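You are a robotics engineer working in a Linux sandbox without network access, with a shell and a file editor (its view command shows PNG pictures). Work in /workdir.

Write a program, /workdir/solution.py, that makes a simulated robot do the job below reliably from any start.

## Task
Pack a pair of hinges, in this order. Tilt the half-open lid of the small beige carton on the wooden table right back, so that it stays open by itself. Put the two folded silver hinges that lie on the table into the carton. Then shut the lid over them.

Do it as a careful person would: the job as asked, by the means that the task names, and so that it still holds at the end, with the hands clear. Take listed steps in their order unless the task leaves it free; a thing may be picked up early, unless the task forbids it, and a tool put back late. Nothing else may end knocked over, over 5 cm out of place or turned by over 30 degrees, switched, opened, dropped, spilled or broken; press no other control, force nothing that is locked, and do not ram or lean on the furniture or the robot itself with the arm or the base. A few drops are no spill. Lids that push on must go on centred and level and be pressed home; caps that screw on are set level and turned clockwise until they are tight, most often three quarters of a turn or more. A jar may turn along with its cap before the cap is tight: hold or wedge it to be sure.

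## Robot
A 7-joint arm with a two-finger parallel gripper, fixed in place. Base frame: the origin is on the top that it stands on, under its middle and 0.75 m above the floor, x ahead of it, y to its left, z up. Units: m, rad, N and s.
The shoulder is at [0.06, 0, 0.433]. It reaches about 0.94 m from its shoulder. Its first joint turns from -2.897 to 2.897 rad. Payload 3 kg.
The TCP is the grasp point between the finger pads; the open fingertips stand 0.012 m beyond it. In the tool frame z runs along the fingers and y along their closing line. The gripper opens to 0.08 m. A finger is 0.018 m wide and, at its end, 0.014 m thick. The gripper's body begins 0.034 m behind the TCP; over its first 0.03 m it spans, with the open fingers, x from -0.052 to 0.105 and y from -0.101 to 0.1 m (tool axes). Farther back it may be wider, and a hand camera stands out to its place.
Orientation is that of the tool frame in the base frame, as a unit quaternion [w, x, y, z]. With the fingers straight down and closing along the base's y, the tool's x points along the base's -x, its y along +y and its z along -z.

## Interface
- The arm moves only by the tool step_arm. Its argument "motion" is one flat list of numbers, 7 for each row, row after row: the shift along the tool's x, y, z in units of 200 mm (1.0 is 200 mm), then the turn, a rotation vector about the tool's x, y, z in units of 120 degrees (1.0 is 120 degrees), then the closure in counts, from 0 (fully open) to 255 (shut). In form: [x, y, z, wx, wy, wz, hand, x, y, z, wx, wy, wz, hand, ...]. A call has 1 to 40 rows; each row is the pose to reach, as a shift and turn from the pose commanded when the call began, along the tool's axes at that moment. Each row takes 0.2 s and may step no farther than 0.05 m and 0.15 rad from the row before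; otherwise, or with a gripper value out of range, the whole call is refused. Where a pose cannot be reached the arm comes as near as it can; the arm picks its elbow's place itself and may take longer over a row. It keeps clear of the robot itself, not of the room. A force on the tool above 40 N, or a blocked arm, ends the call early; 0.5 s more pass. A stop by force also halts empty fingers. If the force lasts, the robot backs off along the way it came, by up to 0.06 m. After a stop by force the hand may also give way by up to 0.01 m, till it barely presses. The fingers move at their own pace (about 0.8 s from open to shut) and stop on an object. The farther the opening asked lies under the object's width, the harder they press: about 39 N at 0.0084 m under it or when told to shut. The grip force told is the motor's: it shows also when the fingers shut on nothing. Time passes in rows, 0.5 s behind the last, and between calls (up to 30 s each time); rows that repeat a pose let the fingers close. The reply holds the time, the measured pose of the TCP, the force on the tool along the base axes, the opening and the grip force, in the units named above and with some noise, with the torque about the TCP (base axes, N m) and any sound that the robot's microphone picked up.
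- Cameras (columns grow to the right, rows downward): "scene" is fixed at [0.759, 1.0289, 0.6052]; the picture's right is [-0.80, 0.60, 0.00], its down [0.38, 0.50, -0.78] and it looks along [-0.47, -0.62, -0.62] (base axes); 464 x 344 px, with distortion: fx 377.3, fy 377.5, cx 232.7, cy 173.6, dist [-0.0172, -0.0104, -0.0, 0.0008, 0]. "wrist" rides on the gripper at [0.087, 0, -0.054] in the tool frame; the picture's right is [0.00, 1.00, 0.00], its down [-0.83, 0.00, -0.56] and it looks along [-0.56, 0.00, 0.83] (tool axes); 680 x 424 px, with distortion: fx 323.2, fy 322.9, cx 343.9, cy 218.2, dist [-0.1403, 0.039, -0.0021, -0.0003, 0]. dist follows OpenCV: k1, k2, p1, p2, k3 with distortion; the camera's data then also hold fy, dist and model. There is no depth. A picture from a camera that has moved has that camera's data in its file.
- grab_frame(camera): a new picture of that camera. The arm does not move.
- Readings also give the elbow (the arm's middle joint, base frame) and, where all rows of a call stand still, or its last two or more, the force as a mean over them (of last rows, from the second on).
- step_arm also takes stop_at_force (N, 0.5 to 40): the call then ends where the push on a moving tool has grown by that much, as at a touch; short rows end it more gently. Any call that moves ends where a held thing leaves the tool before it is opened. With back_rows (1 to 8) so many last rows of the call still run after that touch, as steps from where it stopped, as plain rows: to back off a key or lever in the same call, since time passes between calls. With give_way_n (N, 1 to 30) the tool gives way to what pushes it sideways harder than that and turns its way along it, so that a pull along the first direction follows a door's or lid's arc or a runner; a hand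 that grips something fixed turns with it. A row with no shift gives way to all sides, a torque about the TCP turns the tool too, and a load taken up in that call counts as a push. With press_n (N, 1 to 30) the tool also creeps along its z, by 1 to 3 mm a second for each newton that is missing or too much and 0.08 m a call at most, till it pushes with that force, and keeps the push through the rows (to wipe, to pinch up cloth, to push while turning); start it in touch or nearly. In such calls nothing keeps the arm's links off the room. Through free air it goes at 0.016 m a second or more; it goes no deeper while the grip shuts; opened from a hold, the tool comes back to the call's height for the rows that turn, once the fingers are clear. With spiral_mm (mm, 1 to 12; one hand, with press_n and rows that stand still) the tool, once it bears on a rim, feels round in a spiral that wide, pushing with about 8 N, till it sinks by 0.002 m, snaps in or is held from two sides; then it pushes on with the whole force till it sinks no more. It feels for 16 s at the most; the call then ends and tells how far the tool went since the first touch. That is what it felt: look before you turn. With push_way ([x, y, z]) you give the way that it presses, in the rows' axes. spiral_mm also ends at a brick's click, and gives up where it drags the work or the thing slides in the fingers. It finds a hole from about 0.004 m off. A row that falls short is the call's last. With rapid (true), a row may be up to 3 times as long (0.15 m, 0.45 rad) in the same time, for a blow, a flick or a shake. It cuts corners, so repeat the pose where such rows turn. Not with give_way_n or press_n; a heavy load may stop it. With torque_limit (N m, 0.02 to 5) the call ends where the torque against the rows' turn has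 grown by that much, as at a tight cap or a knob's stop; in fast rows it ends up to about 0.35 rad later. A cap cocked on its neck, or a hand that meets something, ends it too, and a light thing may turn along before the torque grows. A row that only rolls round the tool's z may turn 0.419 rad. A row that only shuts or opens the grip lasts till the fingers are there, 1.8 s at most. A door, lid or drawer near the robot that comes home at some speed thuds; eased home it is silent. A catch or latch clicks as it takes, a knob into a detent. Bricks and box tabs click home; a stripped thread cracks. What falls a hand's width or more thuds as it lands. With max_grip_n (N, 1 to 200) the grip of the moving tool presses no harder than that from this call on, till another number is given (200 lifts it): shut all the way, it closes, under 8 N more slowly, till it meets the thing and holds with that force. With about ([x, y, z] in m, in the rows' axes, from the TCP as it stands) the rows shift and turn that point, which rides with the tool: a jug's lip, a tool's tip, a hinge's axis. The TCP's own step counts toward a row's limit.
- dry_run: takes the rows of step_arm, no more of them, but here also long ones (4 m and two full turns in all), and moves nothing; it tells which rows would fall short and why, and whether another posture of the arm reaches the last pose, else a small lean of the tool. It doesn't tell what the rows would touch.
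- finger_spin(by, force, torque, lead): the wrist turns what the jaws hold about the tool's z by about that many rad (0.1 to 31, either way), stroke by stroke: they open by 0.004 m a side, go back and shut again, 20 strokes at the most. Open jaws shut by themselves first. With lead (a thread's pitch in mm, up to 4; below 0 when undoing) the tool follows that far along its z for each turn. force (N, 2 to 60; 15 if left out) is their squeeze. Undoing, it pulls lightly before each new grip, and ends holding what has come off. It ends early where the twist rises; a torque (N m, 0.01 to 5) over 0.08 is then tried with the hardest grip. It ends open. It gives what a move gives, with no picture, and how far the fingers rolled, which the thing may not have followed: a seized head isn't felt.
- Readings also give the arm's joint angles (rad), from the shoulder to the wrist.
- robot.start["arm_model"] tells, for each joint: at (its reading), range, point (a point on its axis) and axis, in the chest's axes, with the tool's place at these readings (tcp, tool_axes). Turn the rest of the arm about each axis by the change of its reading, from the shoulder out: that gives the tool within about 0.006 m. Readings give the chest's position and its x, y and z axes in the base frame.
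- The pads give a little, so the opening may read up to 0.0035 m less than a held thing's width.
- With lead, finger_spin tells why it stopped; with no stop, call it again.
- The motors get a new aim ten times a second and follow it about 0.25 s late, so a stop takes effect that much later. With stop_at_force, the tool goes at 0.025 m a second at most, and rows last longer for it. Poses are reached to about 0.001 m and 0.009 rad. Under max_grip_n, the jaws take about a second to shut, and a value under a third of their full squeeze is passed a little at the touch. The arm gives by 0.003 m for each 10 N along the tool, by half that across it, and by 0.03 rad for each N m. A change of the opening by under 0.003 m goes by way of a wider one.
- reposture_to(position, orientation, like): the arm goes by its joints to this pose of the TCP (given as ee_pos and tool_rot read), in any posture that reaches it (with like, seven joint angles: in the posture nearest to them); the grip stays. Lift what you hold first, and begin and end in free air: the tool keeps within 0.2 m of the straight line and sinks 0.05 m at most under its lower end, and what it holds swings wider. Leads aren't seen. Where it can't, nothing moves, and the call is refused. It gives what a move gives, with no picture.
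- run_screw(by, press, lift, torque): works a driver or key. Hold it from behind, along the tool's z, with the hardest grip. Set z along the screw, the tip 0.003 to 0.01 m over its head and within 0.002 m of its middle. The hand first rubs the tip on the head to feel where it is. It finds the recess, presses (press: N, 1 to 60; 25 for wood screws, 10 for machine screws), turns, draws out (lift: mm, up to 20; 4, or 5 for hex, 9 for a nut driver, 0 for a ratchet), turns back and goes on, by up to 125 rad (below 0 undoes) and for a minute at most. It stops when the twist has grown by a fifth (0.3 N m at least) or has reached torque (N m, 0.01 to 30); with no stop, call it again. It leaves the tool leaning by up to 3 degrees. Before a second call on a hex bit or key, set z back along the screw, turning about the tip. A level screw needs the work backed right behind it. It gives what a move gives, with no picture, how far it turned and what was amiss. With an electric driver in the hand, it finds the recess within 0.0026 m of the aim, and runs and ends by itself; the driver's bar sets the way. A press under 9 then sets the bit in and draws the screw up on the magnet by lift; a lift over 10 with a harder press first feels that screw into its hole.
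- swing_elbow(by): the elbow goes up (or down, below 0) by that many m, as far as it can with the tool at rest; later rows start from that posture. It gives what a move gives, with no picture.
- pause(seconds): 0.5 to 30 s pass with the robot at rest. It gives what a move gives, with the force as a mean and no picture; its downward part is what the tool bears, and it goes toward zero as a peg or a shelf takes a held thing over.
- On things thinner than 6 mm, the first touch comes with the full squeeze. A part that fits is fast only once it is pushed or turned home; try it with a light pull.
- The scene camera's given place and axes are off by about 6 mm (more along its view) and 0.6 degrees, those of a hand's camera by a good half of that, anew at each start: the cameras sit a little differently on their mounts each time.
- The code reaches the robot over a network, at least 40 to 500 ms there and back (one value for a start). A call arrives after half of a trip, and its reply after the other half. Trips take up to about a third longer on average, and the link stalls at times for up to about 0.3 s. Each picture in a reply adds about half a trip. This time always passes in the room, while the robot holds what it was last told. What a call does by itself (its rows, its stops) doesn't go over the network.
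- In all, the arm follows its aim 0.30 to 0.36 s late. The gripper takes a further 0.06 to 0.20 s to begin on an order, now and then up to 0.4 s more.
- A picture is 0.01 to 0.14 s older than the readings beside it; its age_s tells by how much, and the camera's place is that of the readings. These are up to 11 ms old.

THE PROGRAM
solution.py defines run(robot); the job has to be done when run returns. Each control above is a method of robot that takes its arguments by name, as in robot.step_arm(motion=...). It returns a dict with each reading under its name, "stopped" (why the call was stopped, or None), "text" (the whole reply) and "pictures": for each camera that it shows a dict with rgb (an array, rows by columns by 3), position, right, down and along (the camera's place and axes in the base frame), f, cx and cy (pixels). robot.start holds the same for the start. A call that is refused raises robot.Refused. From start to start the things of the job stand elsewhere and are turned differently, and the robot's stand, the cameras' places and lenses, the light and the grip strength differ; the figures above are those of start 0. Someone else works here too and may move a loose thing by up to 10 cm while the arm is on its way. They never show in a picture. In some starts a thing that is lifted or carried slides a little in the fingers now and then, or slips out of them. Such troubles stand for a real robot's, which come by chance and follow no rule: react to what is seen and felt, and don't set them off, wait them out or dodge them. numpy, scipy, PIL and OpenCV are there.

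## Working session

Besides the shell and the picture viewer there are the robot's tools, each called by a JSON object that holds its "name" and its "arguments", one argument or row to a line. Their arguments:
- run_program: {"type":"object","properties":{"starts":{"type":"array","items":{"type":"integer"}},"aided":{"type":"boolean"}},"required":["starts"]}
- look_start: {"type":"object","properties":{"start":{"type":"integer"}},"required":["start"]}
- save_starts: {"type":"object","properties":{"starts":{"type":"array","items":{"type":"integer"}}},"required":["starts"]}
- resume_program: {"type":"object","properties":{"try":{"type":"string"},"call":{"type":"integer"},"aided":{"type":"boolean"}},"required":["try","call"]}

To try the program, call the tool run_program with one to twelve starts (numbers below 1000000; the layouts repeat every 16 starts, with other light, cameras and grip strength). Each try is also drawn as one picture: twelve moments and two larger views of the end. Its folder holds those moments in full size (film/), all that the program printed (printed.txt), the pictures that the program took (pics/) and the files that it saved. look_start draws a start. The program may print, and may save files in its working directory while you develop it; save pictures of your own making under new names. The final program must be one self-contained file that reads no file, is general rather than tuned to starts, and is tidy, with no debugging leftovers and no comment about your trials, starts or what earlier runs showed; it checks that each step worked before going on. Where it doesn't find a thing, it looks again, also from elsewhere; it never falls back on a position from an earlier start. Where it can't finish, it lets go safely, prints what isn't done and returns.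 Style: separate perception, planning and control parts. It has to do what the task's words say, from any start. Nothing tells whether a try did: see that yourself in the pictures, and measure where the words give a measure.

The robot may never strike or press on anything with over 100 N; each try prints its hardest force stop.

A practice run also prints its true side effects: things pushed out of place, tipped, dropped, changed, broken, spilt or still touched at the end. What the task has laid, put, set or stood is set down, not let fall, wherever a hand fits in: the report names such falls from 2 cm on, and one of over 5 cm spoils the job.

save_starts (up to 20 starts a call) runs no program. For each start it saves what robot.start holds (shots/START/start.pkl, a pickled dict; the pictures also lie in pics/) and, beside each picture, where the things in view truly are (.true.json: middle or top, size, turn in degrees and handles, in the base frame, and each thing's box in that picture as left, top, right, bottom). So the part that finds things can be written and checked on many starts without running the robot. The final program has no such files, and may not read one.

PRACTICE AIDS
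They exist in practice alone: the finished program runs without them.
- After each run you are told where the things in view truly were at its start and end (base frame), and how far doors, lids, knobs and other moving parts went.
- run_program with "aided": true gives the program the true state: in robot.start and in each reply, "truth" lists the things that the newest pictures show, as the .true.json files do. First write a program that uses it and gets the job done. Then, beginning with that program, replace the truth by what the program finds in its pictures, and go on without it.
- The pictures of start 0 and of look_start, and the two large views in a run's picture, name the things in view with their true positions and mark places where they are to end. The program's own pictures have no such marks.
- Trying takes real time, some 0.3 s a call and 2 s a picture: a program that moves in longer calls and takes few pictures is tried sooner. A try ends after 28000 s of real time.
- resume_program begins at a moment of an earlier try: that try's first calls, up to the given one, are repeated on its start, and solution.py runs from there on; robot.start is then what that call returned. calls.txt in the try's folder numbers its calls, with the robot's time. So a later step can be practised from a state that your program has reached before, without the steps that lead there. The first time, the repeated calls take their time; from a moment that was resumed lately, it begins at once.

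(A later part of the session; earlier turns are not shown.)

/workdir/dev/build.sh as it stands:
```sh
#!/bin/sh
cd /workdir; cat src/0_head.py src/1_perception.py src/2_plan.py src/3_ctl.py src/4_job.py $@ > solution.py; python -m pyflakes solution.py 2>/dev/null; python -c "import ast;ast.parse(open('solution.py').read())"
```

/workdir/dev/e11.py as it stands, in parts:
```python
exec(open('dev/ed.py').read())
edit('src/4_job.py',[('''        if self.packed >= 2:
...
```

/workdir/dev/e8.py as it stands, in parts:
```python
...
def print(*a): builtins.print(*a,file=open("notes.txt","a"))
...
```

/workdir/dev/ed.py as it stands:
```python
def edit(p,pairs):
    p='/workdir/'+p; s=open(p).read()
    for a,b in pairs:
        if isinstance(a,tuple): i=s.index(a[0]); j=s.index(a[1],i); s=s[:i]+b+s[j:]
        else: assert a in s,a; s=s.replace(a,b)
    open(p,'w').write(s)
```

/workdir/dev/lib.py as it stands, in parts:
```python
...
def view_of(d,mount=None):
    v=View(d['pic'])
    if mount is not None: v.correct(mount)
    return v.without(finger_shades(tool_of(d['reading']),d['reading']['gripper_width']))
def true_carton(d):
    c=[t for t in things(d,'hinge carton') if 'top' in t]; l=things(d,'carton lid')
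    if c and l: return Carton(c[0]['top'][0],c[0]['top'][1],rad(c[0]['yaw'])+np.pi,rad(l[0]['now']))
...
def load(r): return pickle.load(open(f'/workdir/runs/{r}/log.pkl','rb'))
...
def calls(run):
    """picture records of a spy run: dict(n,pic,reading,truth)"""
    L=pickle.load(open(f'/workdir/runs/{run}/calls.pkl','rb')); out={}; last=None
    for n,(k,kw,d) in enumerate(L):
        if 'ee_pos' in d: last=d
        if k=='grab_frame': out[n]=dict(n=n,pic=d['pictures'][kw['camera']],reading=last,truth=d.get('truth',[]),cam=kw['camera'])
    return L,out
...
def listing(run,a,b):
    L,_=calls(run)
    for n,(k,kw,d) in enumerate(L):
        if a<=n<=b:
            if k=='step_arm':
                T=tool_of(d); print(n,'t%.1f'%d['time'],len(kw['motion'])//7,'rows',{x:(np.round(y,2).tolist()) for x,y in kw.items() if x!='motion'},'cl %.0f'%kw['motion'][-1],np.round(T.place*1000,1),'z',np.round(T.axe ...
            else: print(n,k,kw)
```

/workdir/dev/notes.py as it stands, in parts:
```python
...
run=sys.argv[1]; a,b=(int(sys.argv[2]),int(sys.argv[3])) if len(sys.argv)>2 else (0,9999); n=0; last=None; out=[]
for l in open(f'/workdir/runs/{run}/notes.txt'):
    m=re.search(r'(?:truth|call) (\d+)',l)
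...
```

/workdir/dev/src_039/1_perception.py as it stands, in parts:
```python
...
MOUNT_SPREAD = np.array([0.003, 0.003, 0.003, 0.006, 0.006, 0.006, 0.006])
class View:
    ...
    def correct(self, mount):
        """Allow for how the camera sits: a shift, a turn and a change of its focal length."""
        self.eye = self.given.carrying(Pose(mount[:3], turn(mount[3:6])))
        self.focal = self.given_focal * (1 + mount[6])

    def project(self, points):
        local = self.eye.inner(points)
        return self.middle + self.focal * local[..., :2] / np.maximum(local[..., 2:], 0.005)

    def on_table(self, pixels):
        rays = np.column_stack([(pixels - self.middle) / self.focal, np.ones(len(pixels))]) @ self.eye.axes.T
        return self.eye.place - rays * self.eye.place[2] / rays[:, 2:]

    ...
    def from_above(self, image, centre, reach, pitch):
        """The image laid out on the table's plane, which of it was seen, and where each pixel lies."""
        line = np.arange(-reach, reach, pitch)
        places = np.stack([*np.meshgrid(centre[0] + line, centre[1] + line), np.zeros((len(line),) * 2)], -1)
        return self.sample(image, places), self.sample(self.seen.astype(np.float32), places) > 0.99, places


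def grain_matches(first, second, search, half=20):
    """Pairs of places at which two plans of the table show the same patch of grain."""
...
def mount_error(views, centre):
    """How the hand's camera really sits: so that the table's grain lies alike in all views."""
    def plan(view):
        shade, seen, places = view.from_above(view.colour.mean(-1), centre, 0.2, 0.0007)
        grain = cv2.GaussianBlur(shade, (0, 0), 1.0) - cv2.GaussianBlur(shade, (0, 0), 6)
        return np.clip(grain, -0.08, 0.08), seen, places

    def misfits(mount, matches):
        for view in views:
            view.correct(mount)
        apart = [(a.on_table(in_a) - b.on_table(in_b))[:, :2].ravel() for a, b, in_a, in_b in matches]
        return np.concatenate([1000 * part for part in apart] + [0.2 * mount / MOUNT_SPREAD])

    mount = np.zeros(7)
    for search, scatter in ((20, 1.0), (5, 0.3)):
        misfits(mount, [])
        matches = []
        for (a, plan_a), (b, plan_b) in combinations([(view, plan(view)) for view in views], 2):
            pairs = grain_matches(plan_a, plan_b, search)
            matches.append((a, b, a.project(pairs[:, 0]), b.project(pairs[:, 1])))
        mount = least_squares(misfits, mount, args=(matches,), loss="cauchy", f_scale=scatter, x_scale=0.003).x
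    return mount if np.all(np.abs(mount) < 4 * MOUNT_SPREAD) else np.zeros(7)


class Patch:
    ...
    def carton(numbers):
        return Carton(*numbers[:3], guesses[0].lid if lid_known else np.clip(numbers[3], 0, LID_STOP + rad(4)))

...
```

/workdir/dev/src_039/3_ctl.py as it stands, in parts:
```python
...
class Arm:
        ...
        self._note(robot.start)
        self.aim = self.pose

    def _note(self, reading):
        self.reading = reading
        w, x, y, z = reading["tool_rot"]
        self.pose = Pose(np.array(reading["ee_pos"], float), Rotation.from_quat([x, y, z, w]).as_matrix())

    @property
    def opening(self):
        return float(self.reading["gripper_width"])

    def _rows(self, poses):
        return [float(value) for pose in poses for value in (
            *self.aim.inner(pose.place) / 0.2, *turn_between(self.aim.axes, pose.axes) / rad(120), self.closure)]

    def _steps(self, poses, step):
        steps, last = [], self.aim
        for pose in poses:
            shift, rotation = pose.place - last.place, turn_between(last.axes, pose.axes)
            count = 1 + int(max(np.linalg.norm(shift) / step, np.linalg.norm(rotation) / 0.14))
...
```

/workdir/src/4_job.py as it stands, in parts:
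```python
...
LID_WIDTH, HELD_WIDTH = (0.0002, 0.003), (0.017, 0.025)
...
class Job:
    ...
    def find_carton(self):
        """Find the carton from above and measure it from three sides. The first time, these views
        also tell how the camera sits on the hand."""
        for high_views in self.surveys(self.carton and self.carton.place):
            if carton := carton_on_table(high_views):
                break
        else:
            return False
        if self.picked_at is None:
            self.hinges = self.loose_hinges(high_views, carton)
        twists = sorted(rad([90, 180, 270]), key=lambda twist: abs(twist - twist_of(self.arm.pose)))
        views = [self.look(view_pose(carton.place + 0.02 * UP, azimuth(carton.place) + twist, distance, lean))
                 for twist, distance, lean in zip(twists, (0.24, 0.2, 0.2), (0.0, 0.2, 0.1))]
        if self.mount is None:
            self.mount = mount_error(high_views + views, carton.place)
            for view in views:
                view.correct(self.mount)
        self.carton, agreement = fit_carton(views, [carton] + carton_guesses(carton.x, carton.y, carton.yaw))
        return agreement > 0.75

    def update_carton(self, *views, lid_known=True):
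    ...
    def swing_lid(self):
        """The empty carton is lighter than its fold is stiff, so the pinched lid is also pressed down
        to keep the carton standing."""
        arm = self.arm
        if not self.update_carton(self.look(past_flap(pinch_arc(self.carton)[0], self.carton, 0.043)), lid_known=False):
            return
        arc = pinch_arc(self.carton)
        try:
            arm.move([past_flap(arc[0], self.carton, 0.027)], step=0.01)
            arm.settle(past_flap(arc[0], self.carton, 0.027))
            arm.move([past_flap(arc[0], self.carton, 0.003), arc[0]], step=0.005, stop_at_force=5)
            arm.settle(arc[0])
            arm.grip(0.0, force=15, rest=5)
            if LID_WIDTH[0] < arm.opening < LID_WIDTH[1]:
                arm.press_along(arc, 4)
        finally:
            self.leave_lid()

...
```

```bash
cd /workdir && cat runs/042_start60028/notes.txt | head -40; cat > dev/mt.py <<'E'
exec(open('dev/lib.py').read())
import re
def mount_dbg(views, centre, searches=((20, 1.0), (5, 0.3))):
    def plan(view):
        shade, seen, places = view.from_above(view.colour.mean(-1), centre, 0.2, 0.0007)
        grain = cv2.GaussianBlur(shade, (0, 0), 1.0) - cv2.GaussianBlur(shade, (0, 0), 6)
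        return np.clip(grain, -0.08, 0.08), seen, places
    def misfits(mount, matches):
        for view in views:
            view.correct(mount)
        apart = [(a.on_table(in_a) - b.on_table(in_b))[:, :2].ravel() for a, b, in_a, in_b in matches]
        return np.concatenate([1000 * part for part in apart] + [0.2 * mount / MOUNT_SPREAD])
    mount = np.zeros(7)
    for search, scatter in searches:
        misfits(mount, [])
        matches = []
        for (a, plan_a), (b, plan_b) in combinations([(view, plan(view)) for view in views], 2):
            pairs = grain_matches(plan_a, plan_b, search)
            matches.append((a, b, a.project(pairs[:, 0]), b.project(pairs[:, 1])))
        mount = least_squares(misfits, mount, args=(matches,), loss="cauchy", f_scale=scatter, x_scale=0.003).x
        r=misfits(mount,matches)[:-7].reshape(-1,2); r=np.linalg.norm(r,axis=1)
        print(search,[len(m[2]) for m in matches],mount*1000,'inl',(r<0.5).sum(),len(r),'med',np.median(r) if len(r) else None)
    return mount
if __name__=='__main__':
    L,P=calls(sys.argv[1]); ks=[k for k in sorted(P) if P[k]['cam']=='wrist'][:5]; print(ks)
    V=[view_of(P[k]) for k in ks]; c=true_carton(P[ks[2]]); print(c)
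    mount_dbg(V,c.place); mount_dbg(V,c.place,((40,2.0),(20,1.0),(5,0.3),(5,0.3)))
E
python dev/mt.py 042_start60028
grep -h mount_error runs/*/notes.txt | sed 's/.*\[//;s/\]//' | python -c "
import sys,numpy as np
A=np.array([l.split() for l in sys.stdin],float); A=np.unique(A.round(0),axis=0); print(len(A)); print(A.std(0),np.abs(A).max(0)); print(A[np.argsort(-np.abs(A/[3,3,3,6,6,6,6]).max(1))[:10]]); print((np.abs(A).sum(1)==0).sum())"; grep -l 'mount_error \[0. 0. 0. 0' runs/*/notes.txt
```

```text
find_carton  (call 0, t=0)
    carton_on_table C(0.5555,-0.0459,0.3,lid 62.2)
    hinges_on_table [H(0.3021,0.0147,43.7) H(0.7537,-0.1353,73.0)]
    mount_error [0. 0. 0. 0. 0. 0. 0.]
find_carton  (call 11, t=26)
    carton_on_table C(0.5455,-0.0569,0.0,lid 57.6)
    hinges_on_table [H(0.2912,0.0018,43.6) H(0.7434,-0.1474,73.9)]
    carton_in C(0.5492,-0.0493,180.5,lid 53.4)
swing_lid  (call 25, t=69)
    carton_in C(0.5436,-0.0497,180.2,lid 67.9)
let_go  (call 37, t=100)
    carton_in None
find_carton  (call 43, t=112)
    carton_on_table C(0.5463,-0.0568,180.1,lid 31.9)
    hinges_on_table [H(0.2913,0.0026,44.2) H(0.7427,-0.1485,73.9)]
find_carton  (call 53, t=140)
      ! call 56 reposture_to [-0.906, 0.065, 0.307, 1.974, 0.653, 1.553, 0.915] []
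    carton_on_table C(0.5566,-0.0459,180.7,lid 63.5)
    hinges_on_table [H(0.3016,0.0147,44.0) H(0.7529,-0.1358,73.4)]
find_carton  (call 64, t=172)
      ! call 67 reposture_to [0.7, 0.075, -0.305, 1.962, -0.649, 1.546, -0.915] []
    carton_on_table C(0.5461,-0.0570,180.2,lid 27.7)
    hinges_on_table [H(0.2920,0.0033,44.2) H(0.7427,-0.1486,74.1)]
let_go  (call 75, t=204)
[3, 5, 7, 9, 11]
None
118
[1.78851711 2.06383338 4.1629496  3.40686398 3.81604439 3.71445618
 3.89104888] [ 5.  7. 11. 11. 10. 12. 14.]
[[  0.   2. -11.  -1.   1.  -4.   4.]
 [ -0.  -4.  10.  -6.   3.  -1.   7.]
 [  0.   0.  -9.  -6.   1.   5.   2.]
 [ -4.   2.  -9.   3.   2.  -9.  -2.]
 [ -2.  -2.  -9.  -1.   3.   4.   2.]
 [  0.   1.  -8.  -6.   1.   4.   3.]
 [ -2.  -1.  -8.  -2.  10.   5.  14.]
 [ -0.  -1.  -8.  -8.  -6.  -3.   9.]
 [  0.   1.  -8.  -5.   1.   4.   2.]
 [  1.   1.   8.   4.   3.   1.   7.]]
1
runs/042_start60028/notes.txtTraceback (most recent call last):
  File "/workdir/dev/mt.py", line 27, in <module>
    mount_dbg(V,c.place); mount_dbg(V,c.place,((40,2.0),(20,1.0),(5,0.3),(5,0.3)))
                ^^^^^^^
AttributeError: 'NoneType' object has no attribute 'place'
```

```bash
cd /workdir && sed -i 's/c=true_carton(P\[ks\[2\]\]); print(c)/c=Carton(0.55,-0.05,0,0)/' dev/mt.py && python dev/mt.py 042_start60028
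```

```text
[3, 5, 7, 9, 11]
20 [396, 299, 210, 167, 310, 210, 136, 195, 181, 163] [-5.18  2.69 12.   -5.44  1.69  0.99  2.27] inl 1740 2267 med 0.3588569259658335
5 [409, 298, 216, 223, 306, 216, 211, 185, 175, 139] [-5.19  2.7  12.1  -5.47  1.68  0.62  2.11] inl 1900 2378 med 0.3252419941448589
40 [332, 259, 191, 195, 265, 192, 187, 172, 152, 133] [-5.16  2.67 12.15 -5.49  1.62  0.4   2.82] inl 1599 2078 med 0.3357753892694129
20 [389, 285, 209, 220, 287, 197, 207, 167, 170, 139] [-5.18  2.69 12.08 -5.44  1.62  1.01  2.38] inl 1848 2270 med 0.31767011839302944
5 [409, 298, 214, 223, 306, 214, 211, 183, 175, 138] [-5.19  2.7  12.1  -5.47  1.68  0.64  2.1 ] inl 1897 2371 med 0.3221951143501137
5 [409, 298, 216, 223, 306, 216, 210, 185, 175, 139] [-5.19  2.7  12.1  -5.46  1.68  0.61  2.14] inl 1903 2377 med 0.32004294901796576
```

```bash
cd /workdir && ls -d runs/*/calls.pkl | wc -l; nproc; cat > dev/mt2.py <<'E'
__name__='x'
exec(open('dev/mt.py').read())
import io,contextlib,multiprocessing as mp
def one(run):
    try:
        L,P=calls(run); ks=[k for k in sorted(P) if P[k]['cam']=='wrist']
        t=open(f'runs/{run}/notes.txt').read()
        if 'mount_error' not in t: return run,'-'
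        t=t[:t.index('mount_error')]
        n=t.count('carton_on_table'); m=re.findall(r'carton_on_table C\(([-\d.]+),([-\d.]+)',t)[-1]
        ks=ks[2*n-2:2*n+3]
        V=[view_of(P[k]) for k in ks]
        b=io.StringIO()
        with contextlib.redirect_stdout(b): mount_dbg(V,np.array([float(m[0]),float(m[1]),0]))
        return run,b.getvalue().strip().split('\n')[-1]
    except Exception as e: return run,repr(e)
runs=sorted(r.split('/')[1] for r in glob.glob('runs/*/calls.pkl'))
runs=[r for r in runs if r[:3] in ('030','031','032','041','042')]
cv2.setNumThreads(1)
for r in runs: print(*one(r),flush=True)
E
timeout 560 python dev/mt2.py | sed 's/\[[0-9, ]*\]//' 
```

```text
131
2
030_start1 5  [ 0.59  1.52  2.17 -3.27  1.56 -2.72  3.51] inl 1930 2585 med 0.33895299895357567
030_start11 5  [ 0.2   0.23 -7.03 -4.84 -6.88 -0.3   3.64] inl 2183 2657 med 0.2558444800197667
030_start15 5  [ 2.91 -4.04  1.43  2.18  2.96  0.75  3.48] inl 2322 2574 med 0.21705248600083674
030_start4 5  [ 1.07 -1.09 -1.47 -3.55 -5.71 -0.85 -1.97] inl 1382 2749 med 0.4984425632456047
030_start6 5  [ 2.81  2.56 -1.07 -2.8   3.71 -1.57  3.83] inl 1939 2208 med 0.2535070716106404
030_start8 5  [ 0.51  0.57 -8.19 -5.58  0.76  3.86  3.04] inl 2391 2751 med 0.25015231744325783
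031_start1 5  [ 0.38  1.7   2.18 -2.99  2.02 -3.99  4.23] inl 1895 2579 med 0.33841093426863517
031_start10 5  [ 1.64 -2.82  7.31 -2.11  0.56 -0.23  6.44] inl 2138 2506 med 0.24833647880935536
031_start11 5  [ 0.2   0.27 -6.95 -4.86 -6.65 -0.83  1.61] inl 2186 2648 med 0.24583232245911305
031_start12 5  [-0.55  0.94 -0.99 -3.77 -0.58  2.01 10.  ] inl 2103 2557 med 0.3085594463565535
031_start15 5  [ 3.07 -3.41  1.82  4.47  2.46  0.6  -0.78] inl 1753 2079 med 0.2776361371505916
031_start4 5  [ 1.02 -0.92 -1.49 -3.53 -5.07 -4.41 -1.18] inl 1782 2745 med 0.4024935943772379
031_start8 5  [ 0.43  0.45 -8.58 -5.51  0.9   4.76  1.58] inl 2210 2751 med 0.319105744396721
032_start112 5  [-1.05  5.18 -3.08 -1.9   6.43 -7.6   4.44] inl 1721 2412 med 0.3487971771001213
032_start113 5  [ 0.1   2.96  1.32 -4.86  0.33  5.43 -3.  ] inl 2242 2603 med 0.2758012681155789
032_start114 5  [-4.7  -0.25  0.75 -2.63 -1.76 -2.69  2.79] inl 1809 2530 med 0.3633137779690008
032_start115 5  [ 1.76 -0.75  3.24 -3.75  0.75  1.65  3.93] inl 1432 2423 med 0.4332816481436227
032_start116 5  [-1.5  -1.16 -0.31  1.43  4.45  2.24  3.59] inl 1798 2726 med 0.380389668200696
032_start117 5  [-3.07  0.97  5.36 -0.71  4.71 -4.83 -1.73] inl 1366 2569 med 0.4750749677811002
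032_start118 5  [ 1.08  0.61 -7.66 -3.49 -5.   -4.23  0.19] inl 1821 2638 med 0.36897530586215677
032_start119 5  [-2.15  0.78 -8.3   2.07 -1.4  -8.15  2.04] inl 1985 2495 med 0.27944805238466297
032_start120 5  [ 2.71 -0.76 -0.7   1.21  6.06 -0.17 -3.04] inl 2221 2688 med 0.33663494718503406
032_start121 5  [ 2.94  2.9  -1.53 -1.69  1.45 -5.26 -3.17] inl 2023 2668 med 0.29844016273356627
032_start122 5  [ 2.99  1.92  2.46 -0.51 -4.35 -4.08  3.69] inl 2103 2549 med 0.29045946258970684
032_start123 5  [-1.18  0.96  1.43 -0.04  6.96 -5.34 -5.41] inl 1808 2597 med 0.3608867086780885
041_start50000 5  [ 1.21 -1.48 -6.71 -1.17 -1.49  4.77  6.19] inl 2108 2356 med 0.193633328925777
041_start50001 5  [  2.3   -2.32   7.61 -11.31   3.61  -0.66   7.55] inl 1662 2298 med 0.36209132913934905
041_start50002 5  [-2.99 -1.56 -6.86 -1.42 -3.29 -8.55 -4.94] inl 1264 2699 med 0.5280910553892275
041_start50003 5  [ 0.23 -0.74  2.07 -3.06  0.47 -3.38 -0.19] inl 2143 2484 med 0.26368900089052616
041_start50004 5  [-2.83 -3.1  -1.33 -7.45  8.09 -3.09  5.94] inl 2275 2731 med 0.3014322298431956
041_start50005 5  [ 1.66 -0.53  2.73 -3.98 -2.03 -0.65 -8.68] inl 967 2584 med 0.6051847696822154
041_start50006 5  [-0.06  0.31 -0.45 -6.36 -5.39 -0.23  4.  ] inl 2331 2565 med 0.18537074862344513
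041_start50007 5  [-0.44 -3.45  9.82 -6.43  2.78 -1.23  7.44] inl 1123 2195 med 0.48765569136695636
041_start50008 5  [3.51 1.88 0.27 1.21 2.17 3.39 6.83] inl 2397 2651 med 0.2120825832792725
041_start50009 5  [-0.05  0.46  3.25 -1.83  4.15  1.67 -2.93] inl 2060 2525 med 0.2597755960387139
041_start50025 5  [-1.79 -1.06 -7.72 -2.28 10.2   5.18 14.43] inl 1315 2599 med 0.49458743234260494
041_start50041 5  [ 2.41 -3.89 -2.37  0.75  0.06 -4.43  5.59] inl 1746 2573 med 0.3722861660038662
042_start50004 5  [-2.84 -3.14 -1.38 -7.56  8.01 -3.02  5.69] inl 2324 2730 med 0.2858263261877016
042_start60004 5  [-2.1   2.91 -4.97  0.6   2.01  3.93 -1.33] inl 2207 2795 med 0.3207914662623598
042_start60007 5  [-1.69  1.08  2.42 -5.98  0.11  0.01  3.47] inl 1850 2418 med 0.31201984047563613
042_start60010 5  [ 1.63 -1.05  2.62 -5.79 -1.26 -0.08 10.96] inl 1933 2499 med 0.32368951897573867
042_start60011 5  [ 1.01  1.98  0.59  0.79 -4.2   0.92  5.62] inl 1990 2537 med 0.3129133389860911
042_start60012 5  [-1.82  7.06  0.69  2.08  0.42 -8.31 -3.04] inl 2302 2579 med 0.24683904642732735
042_start60013 5  [-1.24 -1.43 -1.58  4.79  0.4  -9.26 -0.35] inl 2261 2575 med 0.20857157721079295
042_start60014 5  [ 0.39 -1.71 -2.11 -7.57  1.17 -5.48 -1.16] inl 2182 2655 med 0.3200979898007242
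042_start60015 5  [-1.35 -2.    0.59  2.91 -0.49 -7.09  4.52] inl 2237 2581 med 0.2550328218372278
042_start60020 5  [-0.31  0.89  1.63  1.84  4.86 -8.6  -1.82] inl 2119 2723 med 0.30475461979726604
042_start60023 5  [-1.03 -0.28  2.04 -8.33  2.4   0.78  2.44] inl 1780 2405 med 0.3167550938504422
042_start60028 5  [-5.18  2.68 12.13 -5.5   1.65  0.68  1.83] inl 1876 2379 med 0.3213907343061426
```

```bash
cd /workdir && cat > dev/t.py <<'E'
exec(open('dev/lib.py').read())
runs=sorted(r.split('/')[1] for r in glob.glob('runs/04[12]*/calls.pkl'))
for r in runs:
    L=pickle.load(open(f'runs/{r}/calls.pkl','rb'))
    for n,(k,kw,d) in enumerate(L):
        if kw.get('max_grip_n')==15: print(r,n,d['gripper_width'],d['gripper_force'],d['contact_force'],'->',L[n+1][2].get('gripper_width'),L[n+1][2].get('gripper_force'))
listing('042_start60028',26,42)
E
python dev/t.py
```

```text
041_start50000 23 0.0006 16.9 [0.2, 0.6, -0.7] -> 0.0006 16.4
041_start50001 22 0.001 15.8 [-0.1, 0.0, -0.1] -> 0.001 15.6
041_start50002 21 0.0004 41.8 [-0.1, -0.3, 1.8] -> 0.0005 42.1
041_start50003 23 0.0004 38.8 [0.1, 0.1, 1.4] -> 0.0004 39.1
041_start50004 20 0.0011 21.5 [-0.1, 0.1, 1.0] -> 0.0011 21.0
041_start50005 20 0.0004 30.5 [0.2, -0.8, 0.2] -> 0.0004 30.0
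041_start50006 24 0.0012 7.9 [0.4, 0.6, -0.1] -> 0.0012 8.0
041_start50007 20 0.0007 31.6 [-0.6, -0.2, 0.7] -> 0.0006 31.7
041_start50008 23 0.001 9.3 [0.7, 1.0, -0.2] -> 0.001 8.9
041_start50009 21 0.0006 37.5 [-0.4, -0.4, -0.4] -> 0.0006 38.1
041_start50025 23 0.0007 11.6 [-0.4, -0.4, 0.9] -> 0.0007 12.2
041_start50041 23 0.0005 29.7 [-0.7, 0.3, 0.9] -> 0.0005 30.0
042_start50004 22 0.0006 21.2 [0.6, -0.8, 1.3] -> 0.0006 21.7
042_start60004 20 0.0008 11.6 [0.2, 0.0, 0.7] -> 0.0008 10.8
042_start60004 35 0.0004 32.7 [-0.7, 0.9, 0.7] -> 0.0005 32.8
042_start60007 23 0.0008 4.6 [-0.8, -0.6, 3.2] -> 0.0005 24.2
042_start60010 22 0.0006 24.6 [-0.1, -0.1, -0.7] -> 0.0007 24.1
042_start60011 22 0.0009 8.7 [0.7, 0.9, -0.2] -> 0.0009 9.2
042_start60012 22 0.0005 24.3 [0.3, -0.3, 0.4] -> 0.0006 23.9
042_start60013 21 0.0005 29.0 [0.1, -0.2, 0.9] -> 0.0005 28.9
042_start60014 23 0.0006 16.5 [-0.3, 0.3, 0.0] -> 0.001 16.6
042_start60015 24 0.0003 26.8 [-0.4, 0.8, 0.7] -> 0.0003 26.6
042_start60020 23 0.0003 31.4 [0.8, 0.8, -0.2] -> 0.0003 31.0
042_start60023 21 0.0008 13.7 [0.1, -0.4, -0.3] -> 0.0008 14.1
042_start60028 34 0.0007 0.1 [-0.1, -0.5, 0.6] -> 0.0004 0.1
26 t73.4 9 rows {} cl 194 [549.7 -73.2  77.9] z [-0.01  0.6  -0.8 ] F [-0.7, 0.7, -0.1] w 0.0191 0.1 
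27 grab_frame {'camera': 'wrist'}
28 t78.0 4 rows {} cl 194 [542.7 -56.1  72.3] z [ 0.    0.37 -0.93] F [0.4, 0.0, 0.1] w 0.0191 0.0 
29 t79.3 2 rows {} cl 194 [543.8 -54.6  71.2] z [-0.    0.38 -0.93] F [0.2, 0.9, -0.5] w 0.0191 0.1 
30 t80.7 2 rows {} cl 194 [544.4 -54.7  72.5] z [ 0.    0.37 -0.93] F [0.2, -0.9, -0.2] w 0.0191 0.1 
31 t83.0 7 rows {'stop_at_force': 5} cl 194 [542.6 -42.3  48.2] z [-0.01  0.38 -0.93] F [1.0, -0.9, 1.5] w 0.0191 0.0 
32 t84.4 2 rows {} cl 194 [544.1 -40.6  48.4] z [-0.    0.38 -0.93] F [-0.2, 0.0, -0.4] w 0.0191 0.1 
33 t85.7 2 rows {} cl 194 [543.9 -41.8  48.4] z [-0.    0.38 -0.93] F [0.6, -0.1, 0.1] w 0.0191 0.1 
34 t88.5 6 rows {'max_grip_n': 15} cl 255 [543.6 -41.7  48.3] z [ 0.01  0.37 -0.93] F [-0.1, -0.5, 0.6] w 0.0007 0.1 
35 t94.4 25 rows {'press_n': 4, 'push_way': [-0.0, -0.38, 0.93]} cl 255 [544.7 -21.1  39. ] z [ 0.01 -0.48 -0.87] F [-0.8, 1.9, 6.6] w 0.0004 0.1 
36 t97.2 4 rows {'max_grip_n': 200} cl 115 [544.7 -21.5  38.8] z [ 0.01 -0.48 -0.87] F [0.2, 0.0, -0.3] w 0.0435 0.0 
37 t99.5 7 rows {} cl 115 [543.   -4.6  76.8] z [ 0.01 -0.48 -0.87] F [0.4, -0.6, 1.1] w 0.0435 0.1 
38 t101.5 4 rows {'max_grip_n': 200} cl 78 [543.   -4.7  76.7] z [ 0.01 -0.48 -0.87] F [0.4, -0.5, -0.4] w 0.0555 0.0 
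39 t103.0 3 rows {'max_grip_n': 200} cl 78 [543.   -4.5  96.6] z [ 0.01 -0.48 -0.87] F [-0.2, 0.2, -0.7] w 0.0555 0.0 
40 t106.6 11 rows {} cl 194 [529.8 -22.8 141.9] z [-0.  0. -1.] F [0.1, -0.1, -0.2] w 0.0193 0.0 
41 grab_frame {'camera': 'wrist'}
42 t111.5 17 rows {} cl 194 [521.4 -58.5 140.3] z [ 0.  0. -1.] F [-0.2, 1.2, 0.2] w 0.0193 0.0 
```

```bash
cd /workdir && cat > dev/e.py <<'E'
exec(open('dev/ed.py').read())
edit('src/1_perception.py',[
('''    """How the hand's camera really sits: so that the table's grain lies alike in all views."""''',
 '''    """How the hand's camera really sits: so that the table's grain lies alike in all views.
    Returns None if too little of the grain comes to agree."""'''),
('''    return mount if np.all(np.abs(mount) < 4 * MOUNT_SPREAD) else np.zeros(7)
''','''    apart = np.hypot(*misfits(mount, matches)[:-len(mount)].reshape(-1, 2).T)
    return mount if (apart < 1.2).sum() > max(100, len(apart) / 2) else None
''')])
edit('src/3_ctl.py',[
('''    def _rows(self, poses):''','''    @property
    def squeeze(self):
        return float(self.reading["gripper_force"])

    def _rows(self, poses):''')])
edit('src/4_job.py',[
('''            self.mount = mount_error(high_views + views, carton.place)
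            for view in views:
                view.correct(self.mount)
''','''            self.mount = mount_error(high_views + views, carton.place)
            if self.mount is None:
                return False
            for view in views:
                view.correct(self.mount)
'''),
('''            if LID_WIDTH[0] < arm.opening < LID_WIDTH[1]:''','''            if LID_WIDTH[0] < arm.opening < LID_WIDTH[1] and arm.squeeze > 2:''')])
E
python dev/e.py && dev/build.sh dev/spy.py; cat dev/res.py; grep -n "swing_lid" -A12 runs/042_start60004/notes.txt | head -60
```

```text
import sys,glob,pickle,re,numpy as np
# one line per try of a run: events and the end state
for r in sorted(glob.glob(f'/workdir/runs/{sys.argv[1]}_*'),key=lambda r:int(r.split('start')[-1])):
    N=open(r+'/notes.txt').read(); ev=re.findall(r'^(\w+)  \(call (\d+), t=(\d+)',N,re.M)
    short=dict(find_carton='F',swing_lid='sw',press_lid='pr',shut_lid='SH',sight_hinge='s',pick='P',lay_in='L',release='R',let_go='lg')
    print(r.split('/')[-1],' '.join(short.get(e[0],e[0]+e[1]) for e in ev),'t',ev[-1][2],[ (m[0],m[1][:60]) for m in re.findall(r'! call (\d+) (.*)',N) if 'changed by' not in m[1]][:6],open(r+'/printed.txt').read().replace('\n',' ')[:200].replace('Both hinges are in the carton and its lid is shut.','OK'))
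6:swing_lid  (call 15, t=41)
7-    carton_in C(0.4236,0.3539,44.8,lid 65.0)
8-    carton_in C(0.4216,0.3557,45.1,lid 103.7)
9:swing_lid  (call 27, t=69)
10-    carton_in C(0.4217,0.3560,44.9,lid 103.6)
11-    carton_in C(0.4211,0.3571,44.9,lid 116.5)
12-press_lid  (call 42, t=99)
13-    carton_in C(0.4208,0.3573,45.0,lid 150.9)
14-sight_hinge  (call 48, t=114)
15-    carton_in C(0.4211,0.3574,45.4,lid 150.0)
16-pick  (call 50, t=121)
17-      ! call 58 stopped in row 4: the force on the tool changed by as much as was aske [0.7, 0.4, -0.2]
18-    touch_down -0.000239
19-    skim_table True
20-lay_in  (call 60, t=140)
21-    follow [P(0.0259,0.0006,0.0135 p5) 0.814]
```

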